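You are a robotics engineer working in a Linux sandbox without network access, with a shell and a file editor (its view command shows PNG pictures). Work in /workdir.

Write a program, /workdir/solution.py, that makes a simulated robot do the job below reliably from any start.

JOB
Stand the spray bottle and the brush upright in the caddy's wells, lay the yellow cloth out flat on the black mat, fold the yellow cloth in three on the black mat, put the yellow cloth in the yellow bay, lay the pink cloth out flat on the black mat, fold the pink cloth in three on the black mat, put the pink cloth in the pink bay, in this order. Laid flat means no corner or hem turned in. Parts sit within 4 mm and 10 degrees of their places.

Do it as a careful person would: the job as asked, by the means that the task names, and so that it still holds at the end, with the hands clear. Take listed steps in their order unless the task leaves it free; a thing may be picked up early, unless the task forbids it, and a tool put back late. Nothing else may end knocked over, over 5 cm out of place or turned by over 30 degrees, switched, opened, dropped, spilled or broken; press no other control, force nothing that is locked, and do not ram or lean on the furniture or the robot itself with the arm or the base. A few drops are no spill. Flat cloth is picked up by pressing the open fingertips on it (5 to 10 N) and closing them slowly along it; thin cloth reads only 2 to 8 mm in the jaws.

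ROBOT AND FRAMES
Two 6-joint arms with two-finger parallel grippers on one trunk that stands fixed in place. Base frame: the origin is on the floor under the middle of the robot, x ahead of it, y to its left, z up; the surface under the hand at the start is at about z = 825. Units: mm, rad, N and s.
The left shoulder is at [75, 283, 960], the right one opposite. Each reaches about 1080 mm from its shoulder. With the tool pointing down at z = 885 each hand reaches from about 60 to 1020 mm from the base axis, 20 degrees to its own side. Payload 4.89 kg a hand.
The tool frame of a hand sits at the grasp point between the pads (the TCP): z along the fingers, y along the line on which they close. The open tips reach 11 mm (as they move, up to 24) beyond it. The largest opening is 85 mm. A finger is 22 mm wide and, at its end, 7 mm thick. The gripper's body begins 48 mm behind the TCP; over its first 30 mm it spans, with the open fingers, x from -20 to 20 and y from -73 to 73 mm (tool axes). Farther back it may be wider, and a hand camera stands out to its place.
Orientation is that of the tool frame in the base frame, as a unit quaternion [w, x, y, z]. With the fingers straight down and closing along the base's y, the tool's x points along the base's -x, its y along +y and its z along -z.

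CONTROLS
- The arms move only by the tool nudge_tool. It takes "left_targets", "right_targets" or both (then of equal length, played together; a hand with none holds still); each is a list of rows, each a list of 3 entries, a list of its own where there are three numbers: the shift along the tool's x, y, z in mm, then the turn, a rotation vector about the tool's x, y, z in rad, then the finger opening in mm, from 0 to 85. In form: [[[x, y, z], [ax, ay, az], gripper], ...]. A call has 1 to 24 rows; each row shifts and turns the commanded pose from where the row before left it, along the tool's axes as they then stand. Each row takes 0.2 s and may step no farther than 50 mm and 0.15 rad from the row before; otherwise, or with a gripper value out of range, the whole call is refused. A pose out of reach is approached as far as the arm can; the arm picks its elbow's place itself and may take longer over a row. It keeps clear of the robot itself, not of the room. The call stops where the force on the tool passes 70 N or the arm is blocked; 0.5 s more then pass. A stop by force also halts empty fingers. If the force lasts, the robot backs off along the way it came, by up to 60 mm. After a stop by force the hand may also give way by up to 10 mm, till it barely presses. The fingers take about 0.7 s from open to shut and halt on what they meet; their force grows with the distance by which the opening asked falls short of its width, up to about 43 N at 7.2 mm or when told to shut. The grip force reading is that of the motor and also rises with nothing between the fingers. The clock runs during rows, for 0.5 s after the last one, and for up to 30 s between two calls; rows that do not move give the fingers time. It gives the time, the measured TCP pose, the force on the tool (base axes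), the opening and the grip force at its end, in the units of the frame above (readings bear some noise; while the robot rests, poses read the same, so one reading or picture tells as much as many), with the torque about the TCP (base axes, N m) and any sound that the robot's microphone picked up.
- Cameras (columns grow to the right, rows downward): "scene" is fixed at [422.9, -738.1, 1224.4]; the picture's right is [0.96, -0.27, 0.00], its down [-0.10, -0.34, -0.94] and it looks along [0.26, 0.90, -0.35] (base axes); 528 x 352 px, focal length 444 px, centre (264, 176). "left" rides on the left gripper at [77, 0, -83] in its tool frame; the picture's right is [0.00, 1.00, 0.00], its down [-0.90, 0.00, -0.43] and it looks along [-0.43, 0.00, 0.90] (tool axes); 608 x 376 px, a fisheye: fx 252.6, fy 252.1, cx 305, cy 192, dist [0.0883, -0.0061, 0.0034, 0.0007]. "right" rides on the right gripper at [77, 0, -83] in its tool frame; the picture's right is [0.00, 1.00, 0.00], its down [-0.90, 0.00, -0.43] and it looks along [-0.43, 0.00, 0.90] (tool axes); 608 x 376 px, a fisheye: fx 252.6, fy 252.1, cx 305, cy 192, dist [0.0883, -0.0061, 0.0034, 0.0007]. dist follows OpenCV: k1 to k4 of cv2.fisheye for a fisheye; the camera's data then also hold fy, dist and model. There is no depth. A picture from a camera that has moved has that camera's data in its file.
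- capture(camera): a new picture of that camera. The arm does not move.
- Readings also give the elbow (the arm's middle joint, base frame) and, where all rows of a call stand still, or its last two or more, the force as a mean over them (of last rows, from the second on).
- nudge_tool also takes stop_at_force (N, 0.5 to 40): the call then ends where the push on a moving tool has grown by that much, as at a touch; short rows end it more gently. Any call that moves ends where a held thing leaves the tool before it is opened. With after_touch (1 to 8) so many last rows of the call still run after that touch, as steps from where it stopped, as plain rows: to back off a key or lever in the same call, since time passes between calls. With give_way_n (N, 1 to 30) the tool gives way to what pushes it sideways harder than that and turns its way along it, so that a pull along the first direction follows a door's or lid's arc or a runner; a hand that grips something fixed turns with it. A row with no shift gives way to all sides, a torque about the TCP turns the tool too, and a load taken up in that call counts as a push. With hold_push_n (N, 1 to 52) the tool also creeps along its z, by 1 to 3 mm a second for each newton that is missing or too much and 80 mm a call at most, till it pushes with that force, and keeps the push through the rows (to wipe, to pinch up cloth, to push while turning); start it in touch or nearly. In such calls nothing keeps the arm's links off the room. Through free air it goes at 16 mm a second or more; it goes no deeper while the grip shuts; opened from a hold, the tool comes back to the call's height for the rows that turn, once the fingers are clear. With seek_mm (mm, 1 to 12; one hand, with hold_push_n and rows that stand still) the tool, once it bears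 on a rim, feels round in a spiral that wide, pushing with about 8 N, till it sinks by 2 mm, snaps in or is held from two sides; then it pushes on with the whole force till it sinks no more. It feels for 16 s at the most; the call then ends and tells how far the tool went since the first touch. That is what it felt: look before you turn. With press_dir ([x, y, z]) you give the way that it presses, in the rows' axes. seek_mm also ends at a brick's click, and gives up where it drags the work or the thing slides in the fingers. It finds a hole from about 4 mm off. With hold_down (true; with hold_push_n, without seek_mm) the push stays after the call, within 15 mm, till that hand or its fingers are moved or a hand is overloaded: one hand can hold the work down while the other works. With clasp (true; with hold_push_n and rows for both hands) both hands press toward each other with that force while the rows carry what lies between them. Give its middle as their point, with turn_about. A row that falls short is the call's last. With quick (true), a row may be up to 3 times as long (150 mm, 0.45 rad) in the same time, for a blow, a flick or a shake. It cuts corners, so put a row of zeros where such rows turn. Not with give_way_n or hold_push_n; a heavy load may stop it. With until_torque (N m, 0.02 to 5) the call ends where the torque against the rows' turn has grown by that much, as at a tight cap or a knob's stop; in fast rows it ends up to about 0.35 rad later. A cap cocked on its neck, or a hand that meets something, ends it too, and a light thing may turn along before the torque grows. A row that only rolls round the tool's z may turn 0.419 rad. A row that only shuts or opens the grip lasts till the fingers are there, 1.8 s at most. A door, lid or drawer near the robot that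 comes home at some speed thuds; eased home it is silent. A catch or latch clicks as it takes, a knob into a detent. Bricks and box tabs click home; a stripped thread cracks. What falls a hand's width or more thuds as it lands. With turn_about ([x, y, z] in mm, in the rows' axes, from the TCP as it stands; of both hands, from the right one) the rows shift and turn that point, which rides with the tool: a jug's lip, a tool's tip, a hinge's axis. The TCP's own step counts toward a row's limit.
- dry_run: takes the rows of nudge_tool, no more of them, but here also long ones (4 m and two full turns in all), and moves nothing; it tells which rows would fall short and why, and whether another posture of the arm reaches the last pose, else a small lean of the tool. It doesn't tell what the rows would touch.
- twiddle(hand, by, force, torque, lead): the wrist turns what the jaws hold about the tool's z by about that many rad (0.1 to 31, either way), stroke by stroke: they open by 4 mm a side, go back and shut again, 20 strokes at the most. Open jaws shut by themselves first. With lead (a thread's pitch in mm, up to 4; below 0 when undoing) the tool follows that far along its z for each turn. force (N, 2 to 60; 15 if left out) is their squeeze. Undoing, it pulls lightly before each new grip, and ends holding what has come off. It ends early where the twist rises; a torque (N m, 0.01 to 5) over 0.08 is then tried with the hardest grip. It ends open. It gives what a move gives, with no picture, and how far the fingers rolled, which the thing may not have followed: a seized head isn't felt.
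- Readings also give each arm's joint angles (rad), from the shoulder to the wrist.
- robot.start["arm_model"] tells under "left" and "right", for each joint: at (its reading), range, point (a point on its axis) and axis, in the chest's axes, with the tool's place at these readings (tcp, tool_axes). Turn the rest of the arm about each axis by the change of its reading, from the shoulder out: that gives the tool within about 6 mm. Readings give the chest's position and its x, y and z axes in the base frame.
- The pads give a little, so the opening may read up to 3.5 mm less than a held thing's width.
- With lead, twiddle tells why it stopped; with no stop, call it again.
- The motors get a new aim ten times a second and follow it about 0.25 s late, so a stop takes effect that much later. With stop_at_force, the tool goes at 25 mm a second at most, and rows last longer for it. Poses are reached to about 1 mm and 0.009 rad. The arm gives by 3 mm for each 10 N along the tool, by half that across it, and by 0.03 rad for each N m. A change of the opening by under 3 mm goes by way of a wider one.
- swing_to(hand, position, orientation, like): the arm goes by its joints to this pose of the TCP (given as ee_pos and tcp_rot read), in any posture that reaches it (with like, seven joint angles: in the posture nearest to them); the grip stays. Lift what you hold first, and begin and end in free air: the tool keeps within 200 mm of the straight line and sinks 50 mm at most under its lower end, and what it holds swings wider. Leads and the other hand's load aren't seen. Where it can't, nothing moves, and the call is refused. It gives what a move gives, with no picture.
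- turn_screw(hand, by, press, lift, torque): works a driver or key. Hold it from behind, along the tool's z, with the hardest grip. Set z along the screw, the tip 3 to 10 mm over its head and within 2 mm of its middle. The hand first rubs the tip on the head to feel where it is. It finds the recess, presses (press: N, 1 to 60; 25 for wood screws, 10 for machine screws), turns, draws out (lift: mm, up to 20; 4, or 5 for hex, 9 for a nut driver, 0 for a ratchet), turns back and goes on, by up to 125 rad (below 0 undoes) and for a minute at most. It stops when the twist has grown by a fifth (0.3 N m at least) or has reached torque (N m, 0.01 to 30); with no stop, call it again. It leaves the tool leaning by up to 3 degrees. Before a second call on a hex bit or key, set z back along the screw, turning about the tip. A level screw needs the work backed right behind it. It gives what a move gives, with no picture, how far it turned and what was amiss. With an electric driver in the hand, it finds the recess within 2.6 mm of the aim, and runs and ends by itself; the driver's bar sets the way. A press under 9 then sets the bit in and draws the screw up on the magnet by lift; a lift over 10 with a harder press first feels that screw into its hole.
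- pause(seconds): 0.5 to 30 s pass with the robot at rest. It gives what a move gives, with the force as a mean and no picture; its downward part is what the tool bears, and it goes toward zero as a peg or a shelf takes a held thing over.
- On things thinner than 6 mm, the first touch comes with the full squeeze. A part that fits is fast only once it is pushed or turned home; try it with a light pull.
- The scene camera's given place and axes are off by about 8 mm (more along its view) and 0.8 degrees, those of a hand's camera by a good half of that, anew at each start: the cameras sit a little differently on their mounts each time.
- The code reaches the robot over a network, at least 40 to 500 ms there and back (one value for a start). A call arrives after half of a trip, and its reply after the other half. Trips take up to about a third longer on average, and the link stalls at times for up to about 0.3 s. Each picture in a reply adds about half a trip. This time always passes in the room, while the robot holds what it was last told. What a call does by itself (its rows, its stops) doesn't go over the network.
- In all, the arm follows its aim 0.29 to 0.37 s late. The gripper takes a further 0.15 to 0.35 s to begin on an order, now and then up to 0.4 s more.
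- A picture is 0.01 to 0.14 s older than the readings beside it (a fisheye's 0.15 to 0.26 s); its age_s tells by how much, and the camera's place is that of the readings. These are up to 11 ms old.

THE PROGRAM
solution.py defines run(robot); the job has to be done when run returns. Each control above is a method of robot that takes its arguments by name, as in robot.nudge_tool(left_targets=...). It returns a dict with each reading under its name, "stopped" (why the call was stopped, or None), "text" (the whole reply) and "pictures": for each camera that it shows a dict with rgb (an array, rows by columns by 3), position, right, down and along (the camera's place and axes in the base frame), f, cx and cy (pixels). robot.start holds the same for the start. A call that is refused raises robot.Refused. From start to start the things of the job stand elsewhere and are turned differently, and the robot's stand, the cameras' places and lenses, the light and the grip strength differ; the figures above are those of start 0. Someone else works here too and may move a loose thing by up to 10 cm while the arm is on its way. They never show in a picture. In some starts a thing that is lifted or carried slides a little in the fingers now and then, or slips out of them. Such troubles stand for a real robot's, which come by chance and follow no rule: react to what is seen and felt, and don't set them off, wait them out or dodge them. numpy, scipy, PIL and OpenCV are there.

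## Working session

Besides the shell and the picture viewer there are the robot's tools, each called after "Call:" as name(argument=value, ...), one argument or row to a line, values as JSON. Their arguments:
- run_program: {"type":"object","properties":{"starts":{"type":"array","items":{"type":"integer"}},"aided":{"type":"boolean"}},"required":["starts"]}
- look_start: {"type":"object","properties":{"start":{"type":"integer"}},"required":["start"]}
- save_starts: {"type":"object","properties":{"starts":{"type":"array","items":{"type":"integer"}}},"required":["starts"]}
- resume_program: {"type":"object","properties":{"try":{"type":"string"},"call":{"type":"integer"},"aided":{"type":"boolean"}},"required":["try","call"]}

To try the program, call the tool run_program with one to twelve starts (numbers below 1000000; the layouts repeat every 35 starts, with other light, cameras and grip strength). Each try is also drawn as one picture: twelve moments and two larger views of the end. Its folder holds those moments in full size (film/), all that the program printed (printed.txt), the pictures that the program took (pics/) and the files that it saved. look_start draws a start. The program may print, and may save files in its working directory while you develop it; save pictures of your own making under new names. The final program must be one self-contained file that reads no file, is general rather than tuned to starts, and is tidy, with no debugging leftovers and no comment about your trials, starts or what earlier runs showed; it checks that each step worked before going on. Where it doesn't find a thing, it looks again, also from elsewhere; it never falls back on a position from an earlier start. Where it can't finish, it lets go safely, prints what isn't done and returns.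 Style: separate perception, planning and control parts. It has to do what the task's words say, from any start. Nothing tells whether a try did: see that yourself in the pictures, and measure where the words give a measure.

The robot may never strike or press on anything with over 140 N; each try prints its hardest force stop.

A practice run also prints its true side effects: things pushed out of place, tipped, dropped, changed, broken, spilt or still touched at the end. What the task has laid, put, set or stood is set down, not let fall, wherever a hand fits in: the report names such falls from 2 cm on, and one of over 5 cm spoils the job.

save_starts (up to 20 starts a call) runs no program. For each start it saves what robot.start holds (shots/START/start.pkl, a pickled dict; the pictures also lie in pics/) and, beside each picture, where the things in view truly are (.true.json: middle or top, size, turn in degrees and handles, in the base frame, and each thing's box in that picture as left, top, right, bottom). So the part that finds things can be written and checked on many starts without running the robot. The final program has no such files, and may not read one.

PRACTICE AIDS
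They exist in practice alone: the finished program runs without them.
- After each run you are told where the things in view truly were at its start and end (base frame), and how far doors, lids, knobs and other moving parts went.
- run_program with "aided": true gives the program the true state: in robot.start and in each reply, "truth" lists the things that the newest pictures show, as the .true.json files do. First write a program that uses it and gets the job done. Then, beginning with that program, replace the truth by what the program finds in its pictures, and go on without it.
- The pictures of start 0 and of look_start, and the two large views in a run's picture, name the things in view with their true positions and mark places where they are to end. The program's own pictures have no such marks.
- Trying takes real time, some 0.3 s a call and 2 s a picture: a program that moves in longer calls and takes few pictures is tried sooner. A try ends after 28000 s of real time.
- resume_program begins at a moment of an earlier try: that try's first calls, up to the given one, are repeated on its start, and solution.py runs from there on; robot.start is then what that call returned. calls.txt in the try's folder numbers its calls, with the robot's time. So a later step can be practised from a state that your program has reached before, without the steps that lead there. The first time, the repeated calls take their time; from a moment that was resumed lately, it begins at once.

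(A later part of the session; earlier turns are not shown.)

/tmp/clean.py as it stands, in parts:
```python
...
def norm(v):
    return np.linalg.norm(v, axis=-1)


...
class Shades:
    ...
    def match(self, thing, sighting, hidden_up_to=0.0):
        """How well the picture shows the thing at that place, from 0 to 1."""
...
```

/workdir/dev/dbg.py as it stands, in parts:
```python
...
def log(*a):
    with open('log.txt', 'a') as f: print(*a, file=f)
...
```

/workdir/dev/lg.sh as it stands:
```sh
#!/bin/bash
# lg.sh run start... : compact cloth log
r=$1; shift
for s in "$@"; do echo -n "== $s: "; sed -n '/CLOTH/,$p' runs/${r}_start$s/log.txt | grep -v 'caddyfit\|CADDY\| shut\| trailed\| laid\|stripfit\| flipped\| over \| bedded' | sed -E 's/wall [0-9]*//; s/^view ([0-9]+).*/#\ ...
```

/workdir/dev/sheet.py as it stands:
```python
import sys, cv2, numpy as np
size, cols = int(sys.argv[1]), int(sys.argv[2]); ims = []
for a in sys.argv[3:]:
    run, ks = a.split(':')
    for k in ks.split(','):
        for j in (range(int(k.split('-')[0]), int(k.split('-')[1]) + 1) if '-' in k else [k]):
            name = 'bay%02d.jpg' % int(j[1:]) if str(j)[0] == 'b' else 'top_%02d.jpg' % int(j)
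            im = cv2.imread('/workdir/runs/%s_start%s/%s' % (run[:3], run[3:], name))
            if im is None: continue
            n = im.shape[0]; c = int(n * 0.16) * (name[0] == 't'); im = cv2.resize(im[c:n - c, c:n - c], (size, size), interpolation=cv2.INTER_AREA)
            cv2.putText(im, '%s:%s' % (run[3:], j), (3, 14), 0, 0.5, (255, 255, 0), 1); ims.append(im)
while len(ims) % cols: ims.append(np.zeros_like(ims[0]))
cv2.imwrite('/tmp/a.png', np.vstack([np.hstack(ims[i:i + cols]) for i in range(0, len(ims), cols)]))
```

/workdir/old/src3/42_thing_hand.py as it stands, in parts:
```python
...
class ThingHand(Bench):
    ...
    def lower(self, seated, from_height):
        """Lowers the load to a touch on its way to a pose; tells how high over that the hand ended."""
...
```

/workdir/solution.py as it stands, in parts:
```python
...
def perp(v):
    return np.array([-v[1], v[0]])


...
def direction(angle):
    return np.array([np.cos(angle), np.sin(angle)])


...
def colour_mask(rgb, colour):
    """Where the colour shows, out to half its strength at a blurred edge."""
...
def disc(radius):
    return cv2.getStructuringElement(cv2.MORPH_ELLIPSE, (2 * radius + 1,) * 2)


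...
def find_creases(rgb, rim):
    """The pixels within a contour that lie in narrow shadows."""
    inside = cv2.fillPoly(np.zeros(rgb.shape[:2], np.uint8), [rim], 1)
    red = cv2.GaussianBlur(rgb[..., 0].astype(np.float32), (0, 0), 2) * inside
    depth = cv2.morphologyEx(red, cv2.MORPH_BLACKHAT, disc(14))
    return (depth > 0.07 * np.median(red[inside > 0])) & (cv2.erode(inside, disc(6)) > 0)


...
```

View /tmp/a.png

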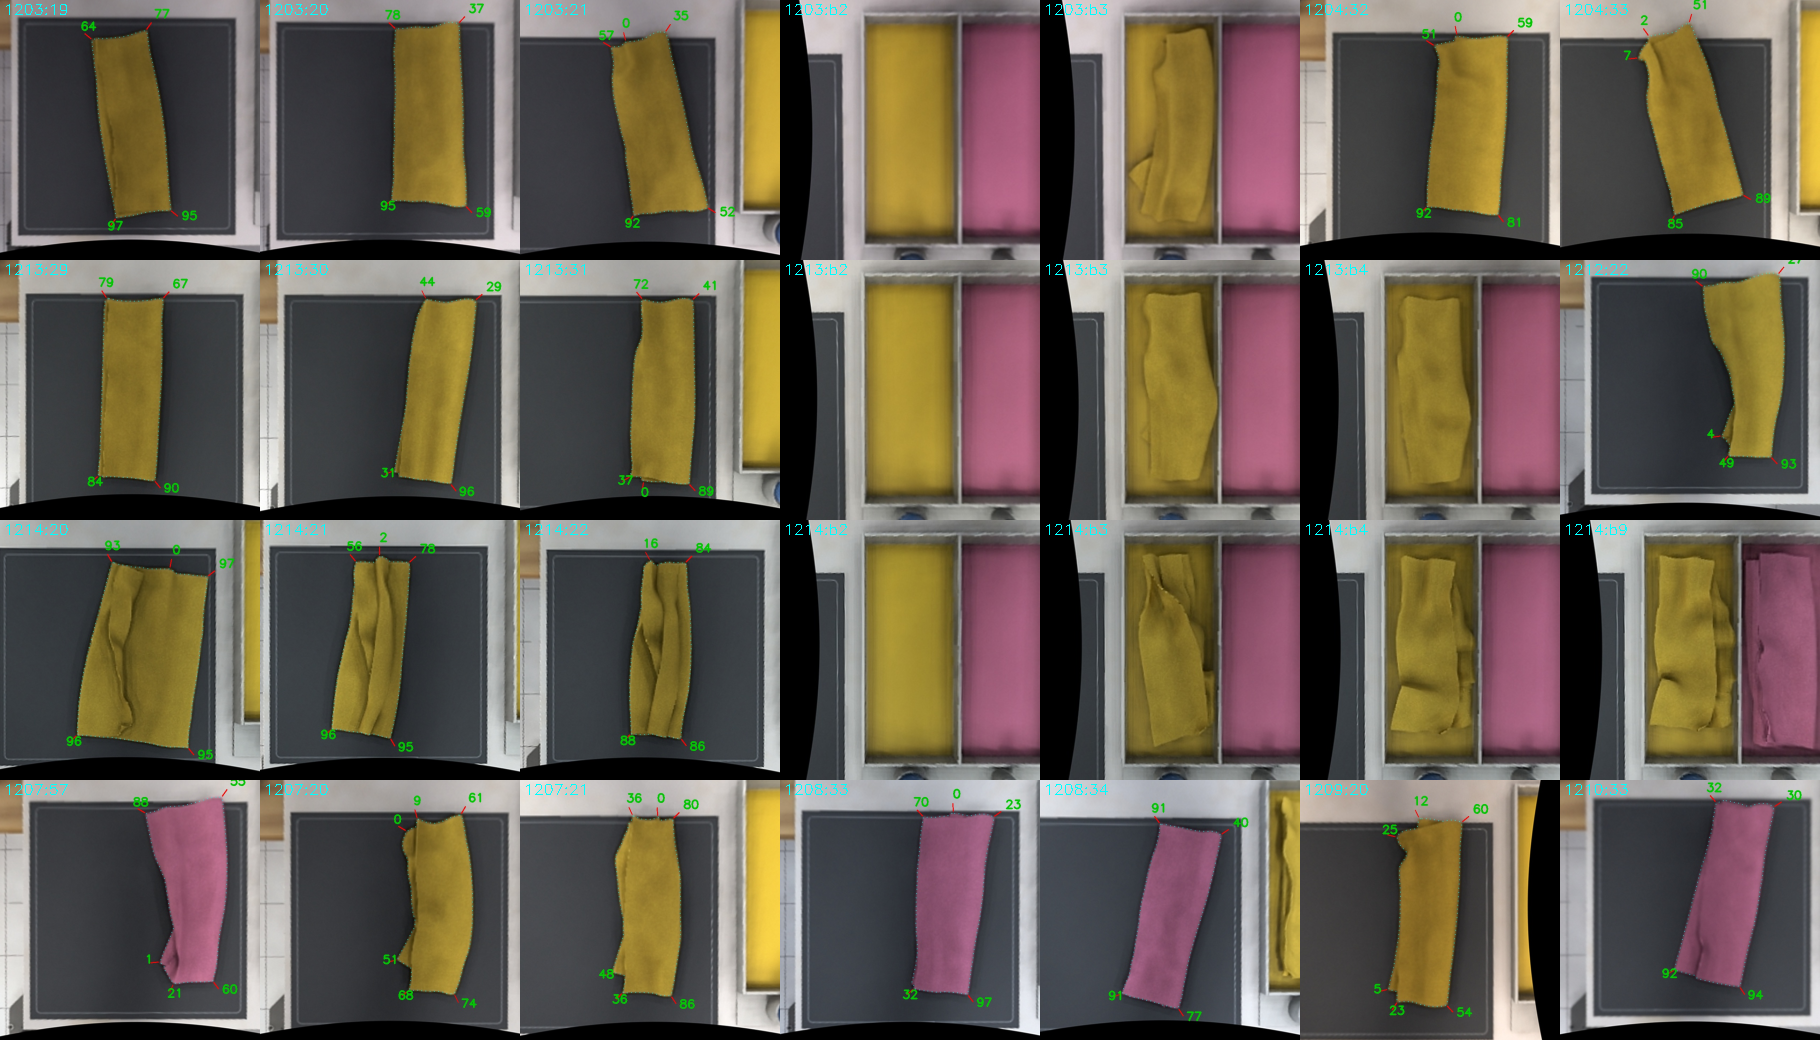

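```bash
cd /workdir && cat > dev/land.py <<'E'
import glob,re,sys,numpy as np
rows=[]
for d in sorted(sum((glob.glob('runs/%s_*'%r) for r in sys.argv[1:]),[])):
    L=open(d+'/log.txt').read().split('\n'); lay=None; n=0
    for i,l in enumerate(L):
        if l.startswith(('HEM','SECOND','OPEN')): kind=l[0]+re.sub(r'[ .]','',(re.findall(r'\[ *-?\d\. +-?\d\.\]',l) or ['?'])[-1])
        if l.startswith('LANDING'):
            seq=[]; first=None; end='?'
            for x in L[i+1:]:
                if x.startswith('view'):
                    n=int(x.split()[1]); a=float(x.split()[3])/246**2; first=first or n; seq.append('%.0f'%(100*a))
                m=re.match(r'BOX \[(.*?)\] \[(.*?)\] (\S+) \[(.*?)\] \[(.*?)\] (\S+) cr',x)
                if m: seq[-1]+='/%.0f%s'%(float(m[6]),'b'*sum(int(t)<25 for t in m[5].split(',')))
                if x[:4] in('SLID','UNRO','COMB','DRAW'): seq[-1]+=' '+x[0].lower()
                if x[:3] in('FLA','HEM','ONE','FAI'): end=x[:3]; break
            rows.append((l.split()[1],d[5:8]+d[-4:]+':%s'%first,kind,' '.join(seq),end))
for r in sorted(rows): print(*r)
E
python3 dev/land.py 024
```

```text
base 0241203:8 H[10] 99/11b u 98/7 s 98/6 s 99/8 s 101/2 FLA
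base 0241204:37 S[01] 78 HEM
base 0241205:17 H[-0-1] 85 ONE
base 0241205:41 H[-0-1] 96/21b u 84 91/19b s 86 92/21b s 94/21b s 95/22b s 94/24b s 95/24b HEM
base 0241205:None H[01]  FAI
base 0241206:15 H[10] 84 ONE
base 0241206:36 H[-0-1] 92/23b s 96/24b u 74 86/12b HEM
base 0241207:28 S[01] 72 HEM
base 0241207:41 H[10] 96/17 d 100/8 s 100/6 s 101/3 FLA
base 0241208:14 S[01] 97/9 s 100/3 FLA
base 0241208:39 H[10] 93/22b d 100/11 s 100/8 s 101/3 FLA
base 0241209:34 S[10] 96 98/10bb s 99/10b u 91/8 d 97 97/7 s 97 97/5 FLA
base 0241209:9 H[-0-1] 94/13 d 99/3 FLA
base 0241210:25 S[10] 99/6 FLA
base 0241212:25 H[-0-1] 71 ONE
base 0241212:8 S[01] 76 HEM
base 0241212:None S[10]  FAI
base 0241214:13 H[10] 99/4 s 99/4 FLA
mild 0241203:26 S[10] 93/42 d 93/40 s 95/41b u 91/31b c 92/30 s 92/29 d 93/32bb ONE
mild 0241203:45 S[10] 50 51 ONE
mild 0241204:16 S[01] 67 69 ONE
mild 0241204:20 S[10] 91/15 d 99/5 s 100/3 FLA
mild 0241204:43 S[-0-1] 53 54 ONE
mild 0241204:47 S[01] 96 98/16b u 92/9b c 92/10 d 97/6b c 97/5 s 98/3 FLA
mild 0241205:30 H[-0-1] 87/24b s 95/27b u 78 88/20b s 94/22b HEM
mild 0241205:35 H[-0-1] 89/23bb s 95/23b u 86/17b HEM
mild 0241205:54 H[-0-1] 94/23bb u 90/28bb u 74 84/20bb ONE
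mild 0241205:61 S[01] 93/15 d 100/4 s 98/7 s 100/4 FLA
mild 0241205:8 S[01] 89/24 d 100/4 s 100/2 FLA
mild 0241206:12 S[-0-1] 75 75 HEM
mild 0241206:21 S[10] 92/11 d 99/5 FLA
mild 0241206:31 S[01] 99/5 FLA
mild 0241206:41 H[10] 91/20b s 95/18b u 89/12b c 90/11b c 90/10 d 93/10 s 94/12 HEM
mild 0241206:48 H[-0-1] 93/14bb u 90/22b u 88/8b c 77 87/12b s 79 87/12b s 92/12 s 91/16 HEM
mild 0241206:9 H[10] 99/7 s 101/4 FLA
mild 0241207:10 S[01] 99/7 s 101/3 FLA
mild 0241207:35 H[10] 98/7 s 100/3 FLA
mild 0241207:38 O[-0-1] 79 HEM
mild 0241207:None O[-0-1]  FAI
mild 0241208:23 H[-0-1] 96/20 d 100/3 FLA
mild 0241208:29 S[01] 99/6 s 101/3 FLA
mild 0241209:21 O[-0-1] 96/14bb u 94/12b u 94/12b u 94/12b HEM
mild 0241209:25 H[-0-1] 96/14b u 95/14b ONE
mild 0241209:45 H[10] 39 ONE
mild 0241209:47 S[10] 24 24 ONE
mild 0241210:8 S[01] 97/17 d 101/6 s 102/4 FLA
mild 0241212:10 H[10] 97/13 d 100/7 s 100/5 FLA
mild 0241212:16 S[10] 92/15 d 98/6 s 98/5 s 99/4 FLA
mild 0241212:34 S[10] 90 91/26bb s 93/24bb u 89/9b u 91/10 d 96/11b c 96/12b ONE
mild 0241212:45 S[10] 86 ONE
mild 0241213:14 H[10] 97/11b u 96/7 s 98/8 s 100/2 FLA
mild 0241213:26 S[01] 97/7 s 100/4 FLA
mild 0241214:28 S[01] 100/4 FLA
mild 0241214:33 S[01] 96/12b d 100/6 s 100/4 s 101/4 FLA
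strong 0241203:15 S[01] 93/8 d 100/4 s 101/2 FLA
strong 0241203:58 S[01] 86 ONE
strong 0241203:7 S[-0-1] 81 HEM
strong 0241204:10 S[01] 98/8 s 101/3 FLA
strong 0241204:25 O[-0-1] 87 87/16 d 98/8 s 99/7 s 100/4 FLA
strong 0241204:38 H[10] 87 ONE
strong 0241204:None S[01]  FAI
strong 0241205:15 S[10] 83 85 HEM
strong 0241205:20 S[10] 83 87/25bb d 91 94/25bb s 91 95/24bb s 95/27b d 92 97/27b u 89/17b HEM
strong 0241205:38 H[-0-1] 92/22b s 96/26b u 86/16b HEM
strong 0241205:50 H[-0-1] 91/25b s 96/26b u 86 86/20b HEM
strong 0241205:72 S[10] 87 HEM
strong 0241206:14 H[-0-1] 86 HEM
strong 0241206:18 S[01] 71 ONE
strong 0241206:35 S[01] 86 HEM
strong 0241206:40 H[-0-1] 84 HEM
strong 0241206:57 H[-0-1] 92/14 d 96/14 s 95/14 s 96/14 d 95/14 s 96/15 s 94/15 FLA
strong 0241206:8 S[01] 75 HEM
strong 0241207:14 S[10] 92/16b d 98/14b u 91/9 s 99/4 FLA
strong 0241207:29 H[10] 91/21 d 100/6 s 101/3 FLA
strong 0241207:39 H[01] 84 85 HEM
strong 0241207:52 S[01] 97/8bb d 100/6 s 100/6 FLA
strong 0241208:22 S[10] 69 HEM
strong 0241208:38 S[01] 78 HEM
strong 0241208:8 S[01] 92/20 d 99/6 s 100/4 s 100/4 FLA
strong 0241209:13 S[01] 95/12 d 100/9 s 101 101/3 FLA
strong 0241209:31 S[10] 86 ONE
strong 0241209:44 H[-1-0] 37 HEM
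strong 0241209:53 S[01] 89 91/11b d 99 100/5 FLA
strong 0241209:8 S[01] 83 HEM
strong 0241210:13 S[10] 88/19 d 99/6 s 100/3 s 101/3 FLA
strong 0241210:28 S[10] 92/12 d 101/5 s 102/7 FLA
strong 0241212:23 O[-0-1] 46 HEM
strong 0241212:28 S[01] 91/18bbb ONE
strong 0241212:48 S[01] 88/16 d 96/13b u 88 88/12b d 94/10b u 93/10b c 93 94/10 s 94 94/10b ONE
strong 0241212:9 H[-0-1] 83 HEM
strong 0241213:13 S[01] 67 HEM
strong 0241213:36 S[01] 97/12b d 100/3 s 100/5 FLA
strong 0241214:12 S[10] 87 HEM
strong 0241214:17 S[10] 95/14 d 99/7 s 101/4 FLA
```

```bash
cd /workdir && python3 dev/sheet.py 228 8 0241204:37,38 0241207:28,39 0241212:8,9 0241203:7,58 0241206:8,14,15,18,35 0241208:22,38 0241209:8,31 0241213:13 0241214:12 0241205:15,17,72 0241204:16 0241206:12  0241205:11-14,16,18-20 0241205:21,25,26,29,30,34,41,49
```

```text
(no output)
```

View /tmp/a.png

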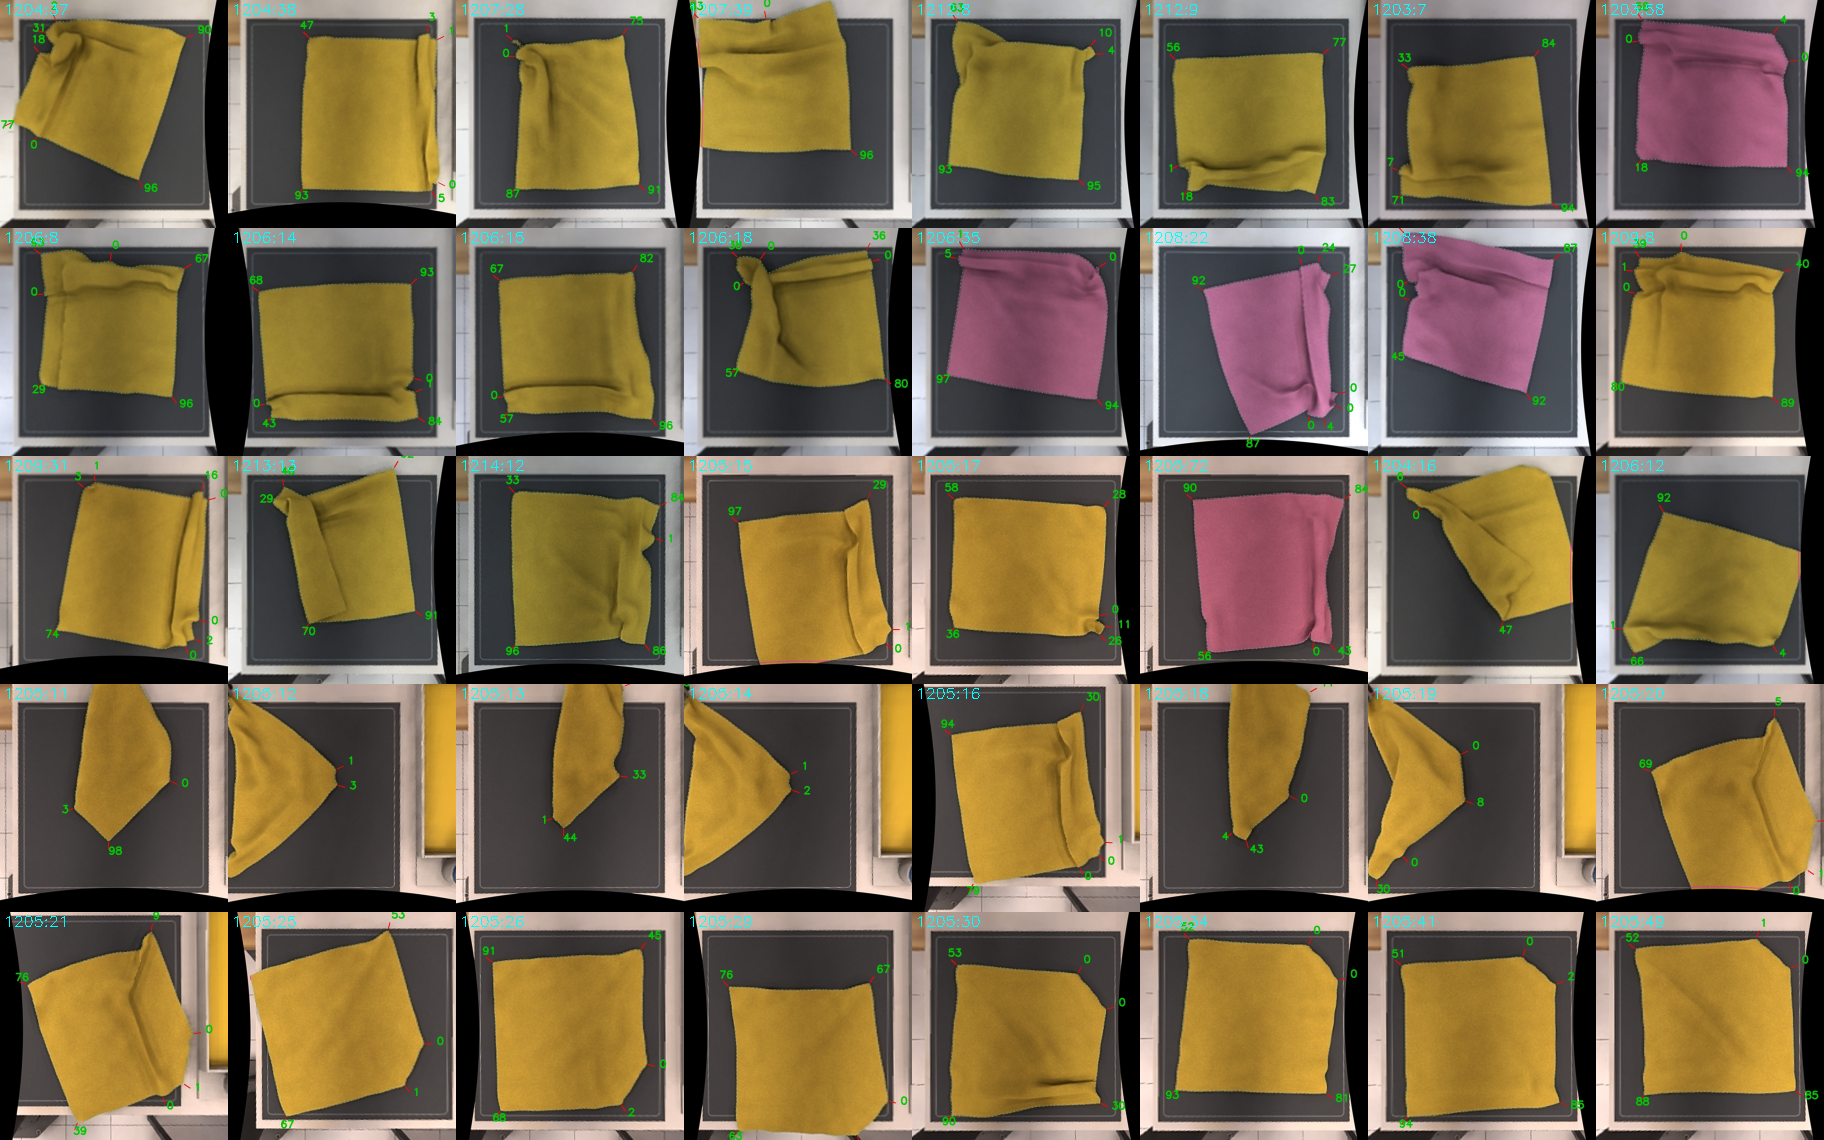

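```bash
cd /workdir && cat > dev/flaps.py <<'E'
import glob,re,sys,numpy as np
C=((-1,-1),(1,-1),(1,1),(-1,1))
for d in sorted(sum((glob.glob('runs/%s_*'%r) for r in sys.argv[1:]),[])):
    L=open(d+'/log.txt').read().split('\n'); n=0; boxes=[]
    for l in L:
        if l.startswith('view'): n=int(l.split()[1])
        m=re.match(r'BOX \[(.*?)\] \[(.*?)\] (\S+) \[(.*?)\] \[(.*?)\] (\S+) cr (\d+) A (\S+) TRUE \[.*?\] top (\d+) (.*)',l)
        if m:
            c=np.array(m[1].split(),float); s=np.array(m[2].split(),float); a=np.radians(float(m[3])); ax=np.array([[np.cos(a),np.sin(a)],[-np.sin(a),np.cos(a)]])
            k=np.array([x.split(',') for x in m[10].split()],float); out={}
            for j,sg in enumerate(C):
                p=c+(np.array(sg)*s/2)@ax; t=k[np.argmin(np.linalg.norm(k[:,:2]-p,axis=1))]
                out[sg]=(int(m[4].split(',')[j]),int(m[5].split(',')[j]),int(np.linalg.norm(t[:2]-p)),int(t[2]))
            boxes.append([n,out,int(m[7]),''])
        elif boxes and l[:4] in('UNRO','COMB'): boxes[-1][3]=l
        elif l[:3] in('HEM','ONE','FLA'): boxes.append(None); boxes.append([n,{},0,''])
    for b,a in zip(boxes,boxes[1:]+[None]):
        if b and b[3]:
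            sg=eval(re.search(r'\(.*\)',b[3])[0]); x=b[1][sg]; y=a and a[1].get(sg)
            print(b[3][0],'top' if 'True' in b[3] else 'und','z%02d'%x[3],'m%02d'%x[0],'tip%02d'%x[2],'cr%d'%b[2],d[5:8]+d[-4:]+':%d'%b[0],'->',y and ('OK' if y[1]>=45 else 'm%d t%d z%d'%(y[0],y[1],y[3])))
E
python3 dev/flaps.py 021 022 023 024 | sort
```

```text
C top z-1 m17 tip16 cr103 0231194:23 -> m21 t5 z-1
C top z-1 m18 tip18 cr84 0231194:21 -> m17 t6 z-1
C top z01 m08 tip14 cr98 0211174:23 -> OK
C top z01 m43 tip47 cr88 0211173:53 -> m40 t0 z1
C top z01 m59 tip61 cr514 0211173:59 -> m45 t0 z1
C top z03 m05 tip08 cr364 0241206:50 -> m9 t42 z3
C top z03 m11 tip16 cr514 0241212:53 -> OK
C top z04 m04 tip12 cr26 0231196:29 -> m3 t35 z4
C top z04 m08 tip12 cr33 0231196:32 -> OK
C top z05 m05 tip10 cr140 0241206:43 -> m9 t14 z5
C top z05 m09 tip13 cr301 0241206:44 -> m12 t43 z4
C top z06 m03 tip13 cr116 0211168:23 -> m2 t14 z7
C top z06 m31 tip52 cr900 0241203:29 -> m29 t33 z3
C top z07 m02 tip12 cr50 0211168:24 -> m2 t21 z17
C top z07 m05 tip12 cr55 0211168:27 -> m2 t14 z7
C top z07 m07 tip11 cr374 0241212:39 -> m4 t16 z7
C top z08 m06 tip14 cr165 0241204:51 -> m0 t27 z8
C top z12 m04 tip10 cr190 0231199:33 -> OK
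C top z12 m04 tip16 cr149 0241204:49 -> m-3 t39 z18
C top z15 m06 tip16 cr278 0231194:55 -> m6 t19 z18
C top z18 m06 tip15 cr237 0231194:56 -> m6 t11 z17
U top z01 m05 tip04 cr28 0231198:28 -> OK
U top z01 m05 tip14 cr202 0211171:13 -> OK
U top z01 m10 tip18 cr552 0241212:37 -> m3 t43 z7
U top z01 m10 tip21 cr33 0231195:42 -> m-5 t31 z1
U top z01 m11 tip18 cr494 0241206:48 -> m-6 t28 z1
U top z01 m12 tip09 cr0 0241203:8 -> OK
U top z01 m12 tip12 cr1065 0231200:15 -> OK
U top z01 m12 tip16 cr62 0241205:54 -> m-8 t24 z1
U top z01 m16 tip16 cr84 0241207:15 -> OK
U top z01 m16 tip30 cr243 0231195:20 -> OK
U top z01 m18 tip26 cr0 0231197:11 -> OK
U top z01 m20 tip20 cr536 0241209:21 -> OK
U top z01 m23 tip32 cr189 0241204:48 -> m4 t8 z12
U top z01 m32 tip41 cr0 0241205:36 -> m25 t7 z3
U top z01 m34 tip40 cr411 0231194:19 -> m18 t7 z-1
U top z01 m34 tip43 cr0 0241205:39 -> m23 t5 z1
U top z01 m35 tip42 cr0 0241205:28 -> m24 t0 z1
U top z01 m35 tip47 cr470 0241205:31 -> m28 t0 z4
U top z02 m04 tip06 cr225 0211173:8 -> OK
U top z02 m07 tip07 cr109 0211173:51 -> OK
U top z02 m11 tip11 cr150 0221188:8 -> OK
U top z02 m14 tip16 cr60 0241209:36 -> m-5 t35 z2
U top z03 m10 tip16 cr405 0211178:22 -> m-6 t40 z1
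U top z03 m32 tip36 cr292 0221190:40 -> OK
U top z03 m35 tip48 cr25 0241205:51 -> m28 t2 z3
U top z04 m11 tip16 cr96 0231191:38 -> m-4 t40 z1
U top z04 m16 tip30 cr375 0231199:63 -> OK
U top z04 m40 tip39 cr156 0241205:55 -> m27 t1 z0
U top z05 m37 tip51 cr754 0231199:47 -> OK
U top z06 m12 tip12 cr73 0231194:30 -> OK
U top z06 m30 tip31 cr32 0241205:41 -> m27 t1 z1
U top z07 m05 tip09 cr149 0211174:21 -> m3 t40 z3
U top z07 m05 tip17 cr11 0211168:26 -> m5 t6 z7
U top z07 m08 tip14 cr147 0231194:47 -> None
U top z07 m10 tip14 cr0 0221187:19 -> m-6 t40 z5
U top z07 m16 tip24 cr376 0241212:49 -> m-1 t9 z6
U top z08 m-1 tip03 cr97 0221183:27 -> OK
U top z08 m07 tip16 cr53 0211168:30 -> m-3 t40 z18
U top z08 m11 tip12 cr126 0231193:49 -> OK
U top z08 m11 tip14 cr9 0231196:28 -> m4 t9 z4
U top z08 m16 tip19 cr176 0221183:57 -> m-3 t31 z9
U top z08 m20 tip26 cr710 0231199:54 -> OK
U top z08 m26 tip30 cr384 0241206:49 -> m5 t24 z3
U top z08 m31 tip43 cr660 0241212:36 -> m3 t37 z13
U top z09 m20 tip31 cr336 0231194:53 -> m3 t36 z17
U top z09 m46 tip66 cr1038 0241203:28 -> m31 t24 z6
U top z10 m02 tip07 cr93 0241213:14 -> m-8 t30 z9
U top z10 m16 tip21 cr612 0221187:36 -> OK
U top z10 m18 tip24 cr882 0211168:22 -> m3 t7 z6
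U top z10 m30 tip33 cr457 0231192:15 -> OK
U top z12 m10 tip15 cr139 0221180:46 -> OK
U top z13 m15 tip29 cr374 0231192:30 -> m12 t16 z7
U top z13 m17 tip24 cr589 0231192:29 -> m0 t14 z5
U top z14 m16 tip20 cr276 0221190:18 -> m-11 t12 z5
U top z14 m17 tip23 cr174 0231195:33 -> m-4 t15 z6
U top z18 m18 tip27 cr302 0241206:42 -> m5 t24 z5
U top z27 m28 tip34 cr195 0241206:37 -> m5 t0 z19
U und z01 m-4 tip15 cr0 0221183:34 -> m-5 t9 z1
U und z01 m-5 tip17 cr56 0221183:35 -> m-5 t5 z1
U und z01 m01 tip00 cr0 0231191:47 -> m2 t29 z1
U und z01 m04 tip02 cr45 0231191:19 -> m4 t39 z7
U und z01 m05 tip11 cr56 0211174:22 -> m8 t3 z1
U und z01 m05 tip15 cr125 0211174:20 -> m9 t4 z1
U und z01 m06 tip07 cr0 0211173:32 -> m11 t27 z1
U und z01 m08 tip07 cr0 0231199:30 -> OK
U und z01 m08 tip08 cr139 0231191:20 -> m11 t44 z1
U und z01 m08 tip15 cr0 0241209:23 -> m11 t1 z1
U und z01 m11 tip11 cr0 0211173:33 -> m10 t41 z1
U und z01 m14 tip15 cr0 0211173:52 -> m43 t0 z1
U und z02 m-1 tip03 cr794 0231199:53 -> m-1 t30 z4
U und z02 m03 tip11 cr0 0241209:22 -> m8 t3 z1
U und z02 m15 tip18 cr234 0211175:29 -> m24 t3 z3
U und z03 m09 tip13 cr352 0241209:25 -> m14 t3 z1
U und z03 m13 tip17 cr0 0211175:27 -> m24 t2 z3
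U und z04 m06 tip09 cr444 0221181:9 -> m12 t42 z1
U und z04 m19 tip21 cr10 0211173:58 -> m59 t0 z1
U und z05 m08 tip13 cr0 0221181:17 -> m12 t10 z5
U und z06 m-4 tip01 cr721 0231195:34 -> m-1 t14 z3
U und z07 m02 tip12 cr273 0241212:52 -> m11 t3 z3
U und z07 m08 tip13 cr257 0231194:54 -> m14 t2 z2
U und z09 m00 tip04 cr0 0221183:59 -> OK
```

```bash
cd /workdir && python3 dev/acts.py | cut -c1-1500 | head -3; python3 dev/sheet.py 228 8 0241209:21-28 0221183:34-36 0211174:20-24 0211175:27-30 0221181:17,18 0211173:52,53 0241206:35-39,43,45,47 0241203:25-32
```

```text
top False 83 18
   True 0171053:35/0 m-2 t0>-1,93; 0171066:26/1 m2 t0>3,90; 0171073:22/2 m11 t0>14,67; 0171078:20/2 m4 t20>7,75; 0181089:21/3 m6 t19>7,46; 0191121:11/0 m9 t10>14,54; 0191123:26/1 m0 t28>7,77; 0191142:32/0 m1 t0>4,95; 0201157:10/2 m5 t20>9,66; 0201159:111/0 m14 t27>37,93; 0201160:21/2 m9 t0>13,76; 0201162:16/3 m4 t27>5,58; 0201162:22/0 m6 t28>7,78; 0201165:62/2 m5 t0>9,70; 0201166:64/3 m20 t3>28,71; 0201166:75/2 m-4 t5>-7,58; 0221183:59/0 m0 t24>3,54; 0231199:30/1 m8 t24>24,52;
   False 0171061:19/0 m-4 t5>-4,3; 0171061:25/2 m7 t17>10,29; 0171063:12/0 m3 t29>7,36; 0171066:23/3 m11 t7>26,44; 0171066:32/0 m-5 t27>-7,0; 0171066:34/3 m0 t17>2,41; 0171066:36/0 m-7 t0>-8,0; 0181089:18/3 m11 t11>15,3; 0181089:19/3 m15 t3>17,5; 0181095:24/0 m4 t0>14,42; 0191129:9/1 m-6 t25>-5,13; 0191129:10/1 m-5 t13>-3,18; 0191129:28/3 m12 t27>20,21; 0191142:24/0 m7 t0>9,0; 0191142:26/0 m9 t0>12,0; 0191152:15/2 m-4 t23>-4,41; 0201156:38/1 m-5 t0>-4,0; 0201158:26/2 m4 t0>12,0; 0201159:51/1 m19 t2>45,1; 0201159:54/2 m9 t29>14,43; 0201160:17/0 m3 t10>2,11; 0201160:19/2 m7 t0>9,0; 0201160:39/1 m32 t19>75,0; 0201160:42/1 m6 t9>14,41; 0201160:44/1 m4 t12>11,5; 0201160:48/1 m16 t5>38,4; 0201160:50/1 m12 t5>26,5; 0201161:43/1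 m-2 t25>-2,29; 0201161:44/1 m-2 t29>-1,26; 0201162:30/2 m1 t8>2,7; 0201163:23/3 m33 t1>68,0; 0201163:25/3 m12 t4>25,1; 0201163:26/3 m25 t1>61,0; 0201165:39/3 m18 t2>30,21; 0201165:42/1 m12 t1>35,15; 0201165:43/3 m12 t9>31,7; 0201165:63/3 m14 t16>24,7; 0201165:66/2 m9 t22>20,8; 0201165:153/2 m12 t29>17,41; 0201165:184/3 m-1 t10>6,12; 0201165:197/1 m36 t19>80,0; 0201166:58/0 m11 t0>13,0; 0201166:60/0 m13 t0>19,0; 0211173:32/0 m6 t28>11,27; 0211173:33/0 m11 t27>10,41; 0211173:52/2 m14 t8>43,0; 0211173:58/2 m19 t24>59,0; 0211174:20/1 m5 t3>9,4; 0211174:22/1 m5 t2>8,3; 0211175:27/0 m13 t4>24,2; 0211175:29/0 m15 t4>24,3; 0221181:9/2 m6 t17>12,42; 0221181:17/0 m8 t23>12,10; 0221183:34/2 m-4 t13>-5,9; 0221183:35/2 m-5 t9>-5,5; 0231191:19/0 m4 t18>4,39; 0231191:20/3 m
```

View /tmp/a.png

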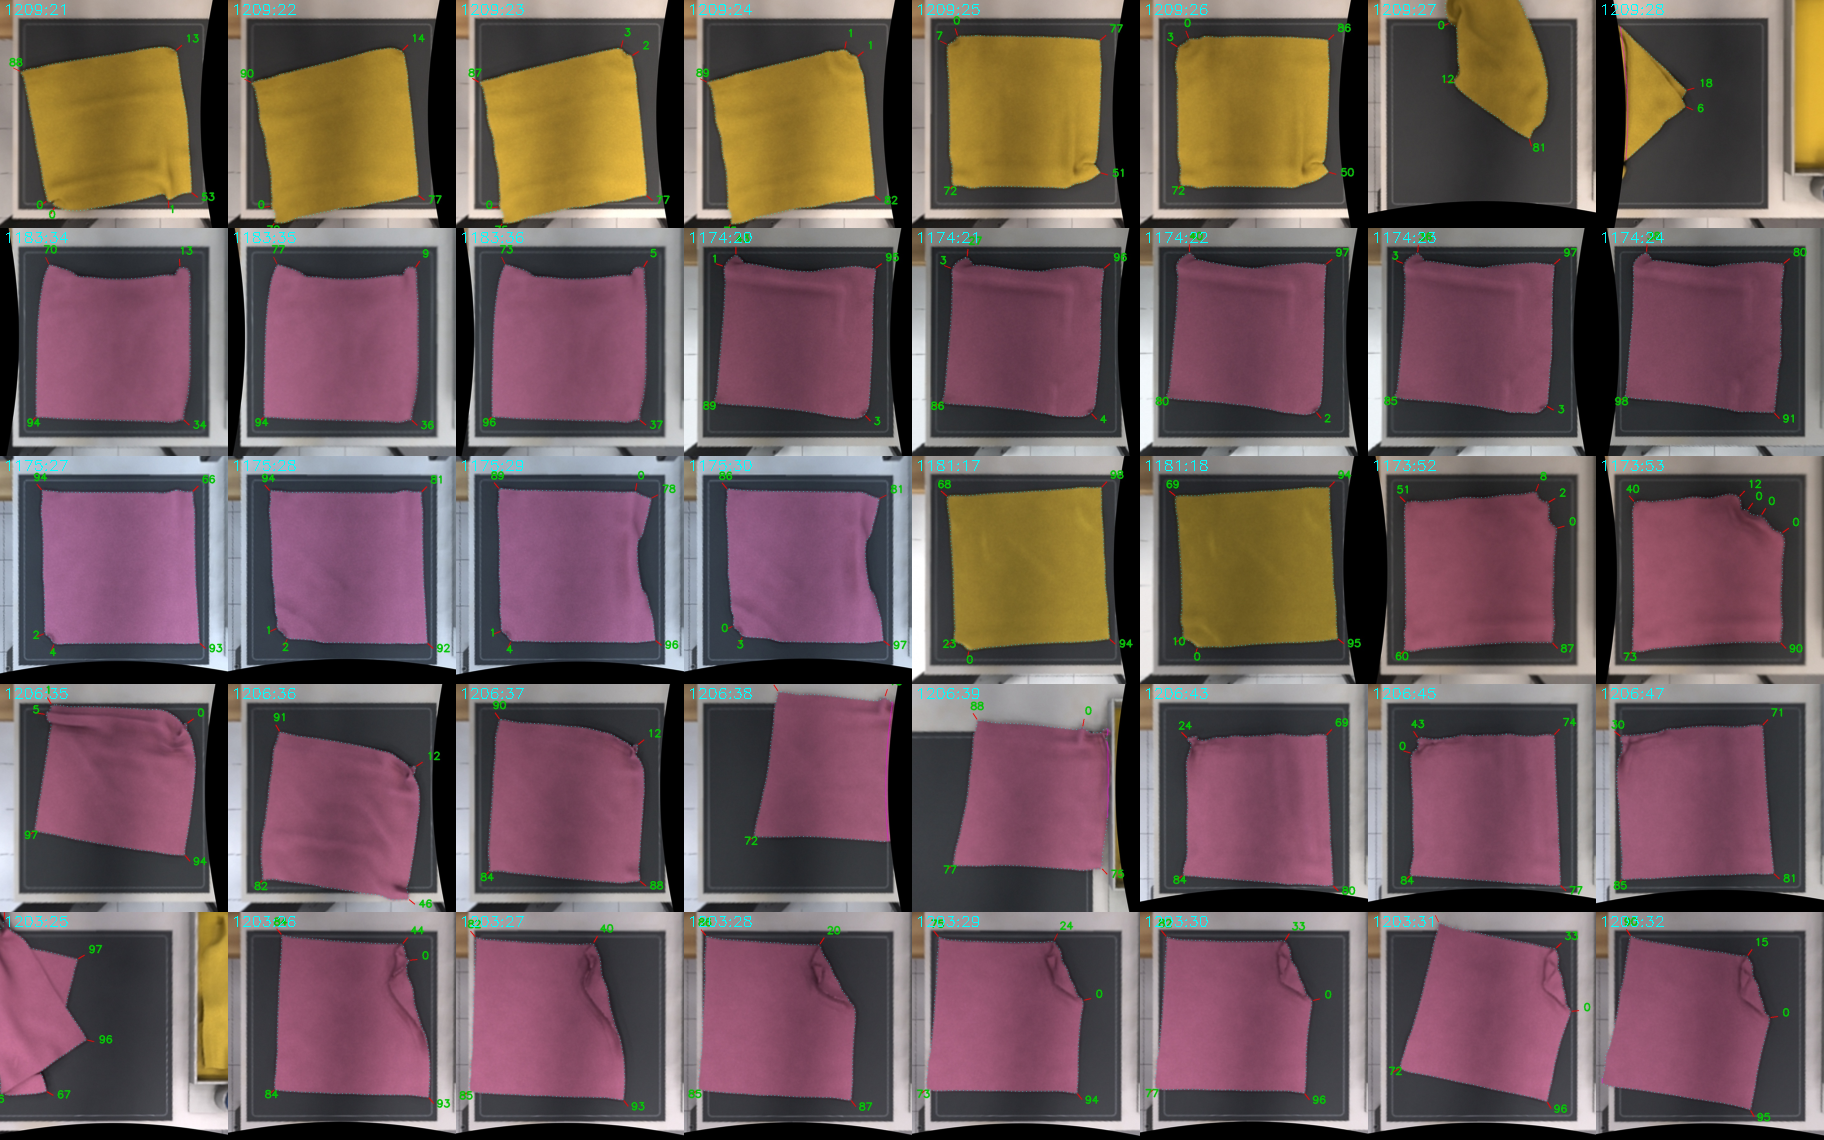

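```bash
cd /workdir && cat > dev/firsts.py <<'E'
import glob,re,sys
for d in sorted(sum((glob.glob('runs/%s_*'%r) for r in sys.argv[1:]),[])):
    L=open(d+'/log.txt').read().split('\n'); on=False; t=0; seen=set()
    for l in L:
        m=re.search(r' t (\d+)',l)
        if m: t=int(m[1])
        if l.startswith('view'): n=l.split()[1]
        if l.startswith('CLOTH') and l not in seen: seen.add(l); on=True; t0=t; s=''; c=l[6]
        if on:
            s+={'ONE':'1','DIA':'D','SEC':'2','HEM':'H','SLI':'s','UNR':'u','COM':'c','DRA':'d'}.get(l[:3],'')
            if l.startswith('FLAT') or (l.startswith('FAILED') and 'long' in l):
                ok=l.startswith(('FLAT None','FLAT extra')); on=False
                print(d[5:8]+d[-4:],c,'ok' if ok else l[:14],t-t0,s,'#'+n)
E
python3 dev/firsts.py 021 022 023 024 > /tmp/f.txt; wc -l /tmp/f.txt; awk '$3!="ok" || $4>300' /tmp/f.txt; W=100 dev/lg.sh 024 1203 | tr ';' '\n' | sed -n '/CLOTH pink/,$p' | head -22 | cut -c1-100;  W=100 dev/lg.sh 024 1206 | tr ';' '\n' | sed -n '/#31/,$p' | head -20 | cut -c1-100
```

```text
89 /tmp/f.txt
0211168 p ok 441 1D2H1D2succHucHsus #32
0211171 p FLAT a corner  449 1D2sssssssHsssssssHsssssssHs #49
0211174 p ok 375 1DD2suuucssHsssssssH #37
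0211175 p FLAT a corner  367 1D2111D2sHuHuH #31
0221180 y ok 463 1D21D21D21D2s #23
0221183 p ok 374 1D2ssssssHsussssHuuHs #38
0221187 y ok 414 12H1211D2uss #22
0221189 y ok 543 1D2H111D21DD2Hs #25
0221190 p ok 632 1D2su11D21D21211111D2sus #42
0231191 y ok 416 1DD2HH1D2Hsuuss #23
0231192 y FAILED it has  1195 1D2sssHssusssHDD21D2uu111D211D2121111111 #57
0231195 p ok 319 1D2suuH12ssuss #45
0231197 p FAILED it has  365 1D2HH1121 #57
0231198 p ok 343 1D2D2ssssssHuss #31
0231199 p ok 392 1D211D2HsusscsH #36
0241203 p FAILED it has  791 1D2dsucsd1DD1111D211111D21 #61
0241204 p FAILED it has  84 1D2 #60
0241205 p FAILED it has  101 1D2H #72
0241209 p FAILED it has  0  #58
CLOTH pink
#22
#23
ONE 0.99 10.0
p 2.0 
#24
DIAG 0.52 d 233 [-1 -0] QQ 0.0
p 2.1 
T243
#25
SECOND 0.96 d 200 [1 0] PP 0.0
p 1.8 
LANDING mild
T201
#26
B[2 0 38 -1][84 93 44 84] m42.2 c1077 .925 TRUE [18 12.4 2 ] top 28 -109-1021 138-1153 891315 -96143
DRAW ['l' [-85 134] [-55 -5] 'r' [-96 -91] [-54 -3]]
#27
B[3 -2 38 -1][85 93 40 82] m40.1 c928 .928 TRUE [-35.8 9.5 2 ] top 32 -162-1051 85-1183 351306 -1501
SL
#28
B[3 1 46 -2][85 87 0 86] m41.3 c1038 .945 TRUE [-32.9 10.9 2 ] top 21 -161-1021 84-1183 331269 -1461
#31
B[-1 3 3 4][88 94 94 85] m5.0 c0 .992 TRUE [-9.5 16.1 1 ] top 10 -141-959 105-1141 1211238 -1171491
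FORCED relay
FLAT extra t 805.3 
ONE 0.93 0.0
p 2.5 
#32
#33
DIAG 0.91 d 261 [-1 -0] QQ 0.0
p 1.9 
T249
#34
SECOND 0.53 d 182 [0 1] PP 0.0
p 1.9 
LANDING strong
T180
#35
HEM 0.97 [99 -66] 0.94] [-0 -1] PP
p 2.1 2.0 
LANDING base
```

```bash
cd /workdir && cat > dev/creases.py <<'E'
exec(open('/workdir/solution.py').read())
import glob,re,sys
rows=[]
for d in sorted(sum((glob.glob('/workdir/runs/%s_*'%r) for r in ('021','022','023','024')),[])):
    n=0;k=0
    for l in open(d+'/log.txt'):
        if l.startswith('view'): n=int(l.split()[1])
        if l.startswith('CLOTH'): colour=l.split()[1]
        if l.startswith('FLAT'): k=0
        if l.startswith('FOLDED'):
            k+=1; m=re.match(r'\w+ \[(.*?)\] \[(.*?)\] (\S+) (\S+)',l)
            im=cv2.imread(d+'/top_%02d.jpg'%n)[...,::-1].copy()
            c=np.array(m[1].split(),float); s=np.array(m[2].split(),float); a=np.radians(float(m[3])); ax=np.array([direction(a),perp(direction(a))])
            mask=cv2.morphologyEx(colour_mask(im,colour).astype(np.uint8),cv2.MORPH_OPEN,disc(3)); mask[:,int((270+172)*2):]=0
            rim=max(cv2.findContours(mask,cv2.RETR_EXTERNAL,cv2.CHAIN_APPROX_NONE)[0],key=cv2.contourArea)
            rows.append((k,int(find_creases(im,rim)[::2,::2].sum()),d[14:17]+d[-4:]+':%d'%n,s[0],float(m[4])))
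for k in (1,2):
    R=sorted(r for r in rows if r[0]==k); print(k,len(R),np.percentile([r[1] for r in R],[10,50,75,90]))
    print(' '.join('%s c%d w%d m%d;'%(r[2],r[1],r[3],r[4]) for r in R[-16:]))
    print('misfit',' '.join('%s c%d w%d m%d;'%(r[2],r[1],r[3],r[4]) for r in sorted(R,key=lambda r:r[4])[-12:]))
    open('/tmp/top%d'%k,'w').write(' '.join(r[2] for r in R[-16:]))
E
python3 dev/creases.py && python3 dev/sheet.py 228 8 $(cat /tmp/top1) $(cat /tmp/top2)
```

```text
1 111 [1089.  1402.  1531.5 1995. ]
0211170:27 c1722 w158 m6; 0221190:43 c1733 w163 m10; 0231193:39 c1762 w161 m8; 0221179:25 c1899 w145 m16; 0221181:21 c1995 w155 m4; 0231199:37 c1998 w159 m10; 0241209:42 c2124 w155 m26; 0221185:12 c2214 w156 m9; 0241207:37 c2782 w119 m10; 0221185:22 c2916 w149 m7; 0241206:64 c2918 w164 m33; 0241214:20 c3217 w158 m14; 0231198:46 c3327 w151 m25; 0241207:45 c3414 w154 m11; 0241207:32 c3626 w123 m9; 0211171:10 c3728 w149 m15;
misfit 0221190:43 c1733 w163 m10; 0231199:37 c1998 w159 m10; 0241207:45 c3414 w154 m11; 0241214:37 c1518 w167 m11; 0211175:12 c1680 w170 m14; 0211173:20 c1554 w169 m14; 0241214:20 c3217 w158 m14; 0211171:10 c3728 w149 m15; 0221179:25 c1899 w145 m16; 0231198:46 c3327 w151 m25; 0241209:42 c2124 w155 m26; 0241206:64 c2918 w164 m33;
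2 102 [   0.   441.  1186.5 1723.3]
0211177:22 c1495 w90 m3; 0241209:18 c1500 w90 m2; 0231197:17 c1523 w90 m6; 0231202:21 c1601 w89 m4; 0231193:40 c1609 w86 m5; 0231201:11 c1736 w87 m5; 0221185:13 c1749 w84 m8; 0211170:54 c1800 w86 m19; 0241207:46 c1823 w93 m7; 0231201:24 c2087 w84 m5; 0221183:40 c2223 w79 m12; 0231200:33 c2336 w71 m7; 0231199:38 c2533 w85 m11; 0221181:22 c3118 w85 m4; 0211170:28 c3220 w70 m4; 0241214:21 c3908 w87 m8;
misfit 0241214:21 c3908 w87 m8; 0221180:45 c1087 w88 m8; 0211178:16 c245 w80 m8; 0221185:13 c1749 w84 m8; 0231198:33 c1304 w89 m8; 0221190:44 c806 w88 m9; 0211175:13 c617 w81 m10; 0231199:38 c2533 w85 m11; 0221187:35 c1239 w86 m11; 0221183:40 c2223 w79 m12; 0241204:24 c220 w83 m12; 0211170:54 c1800 w86 m19;
```

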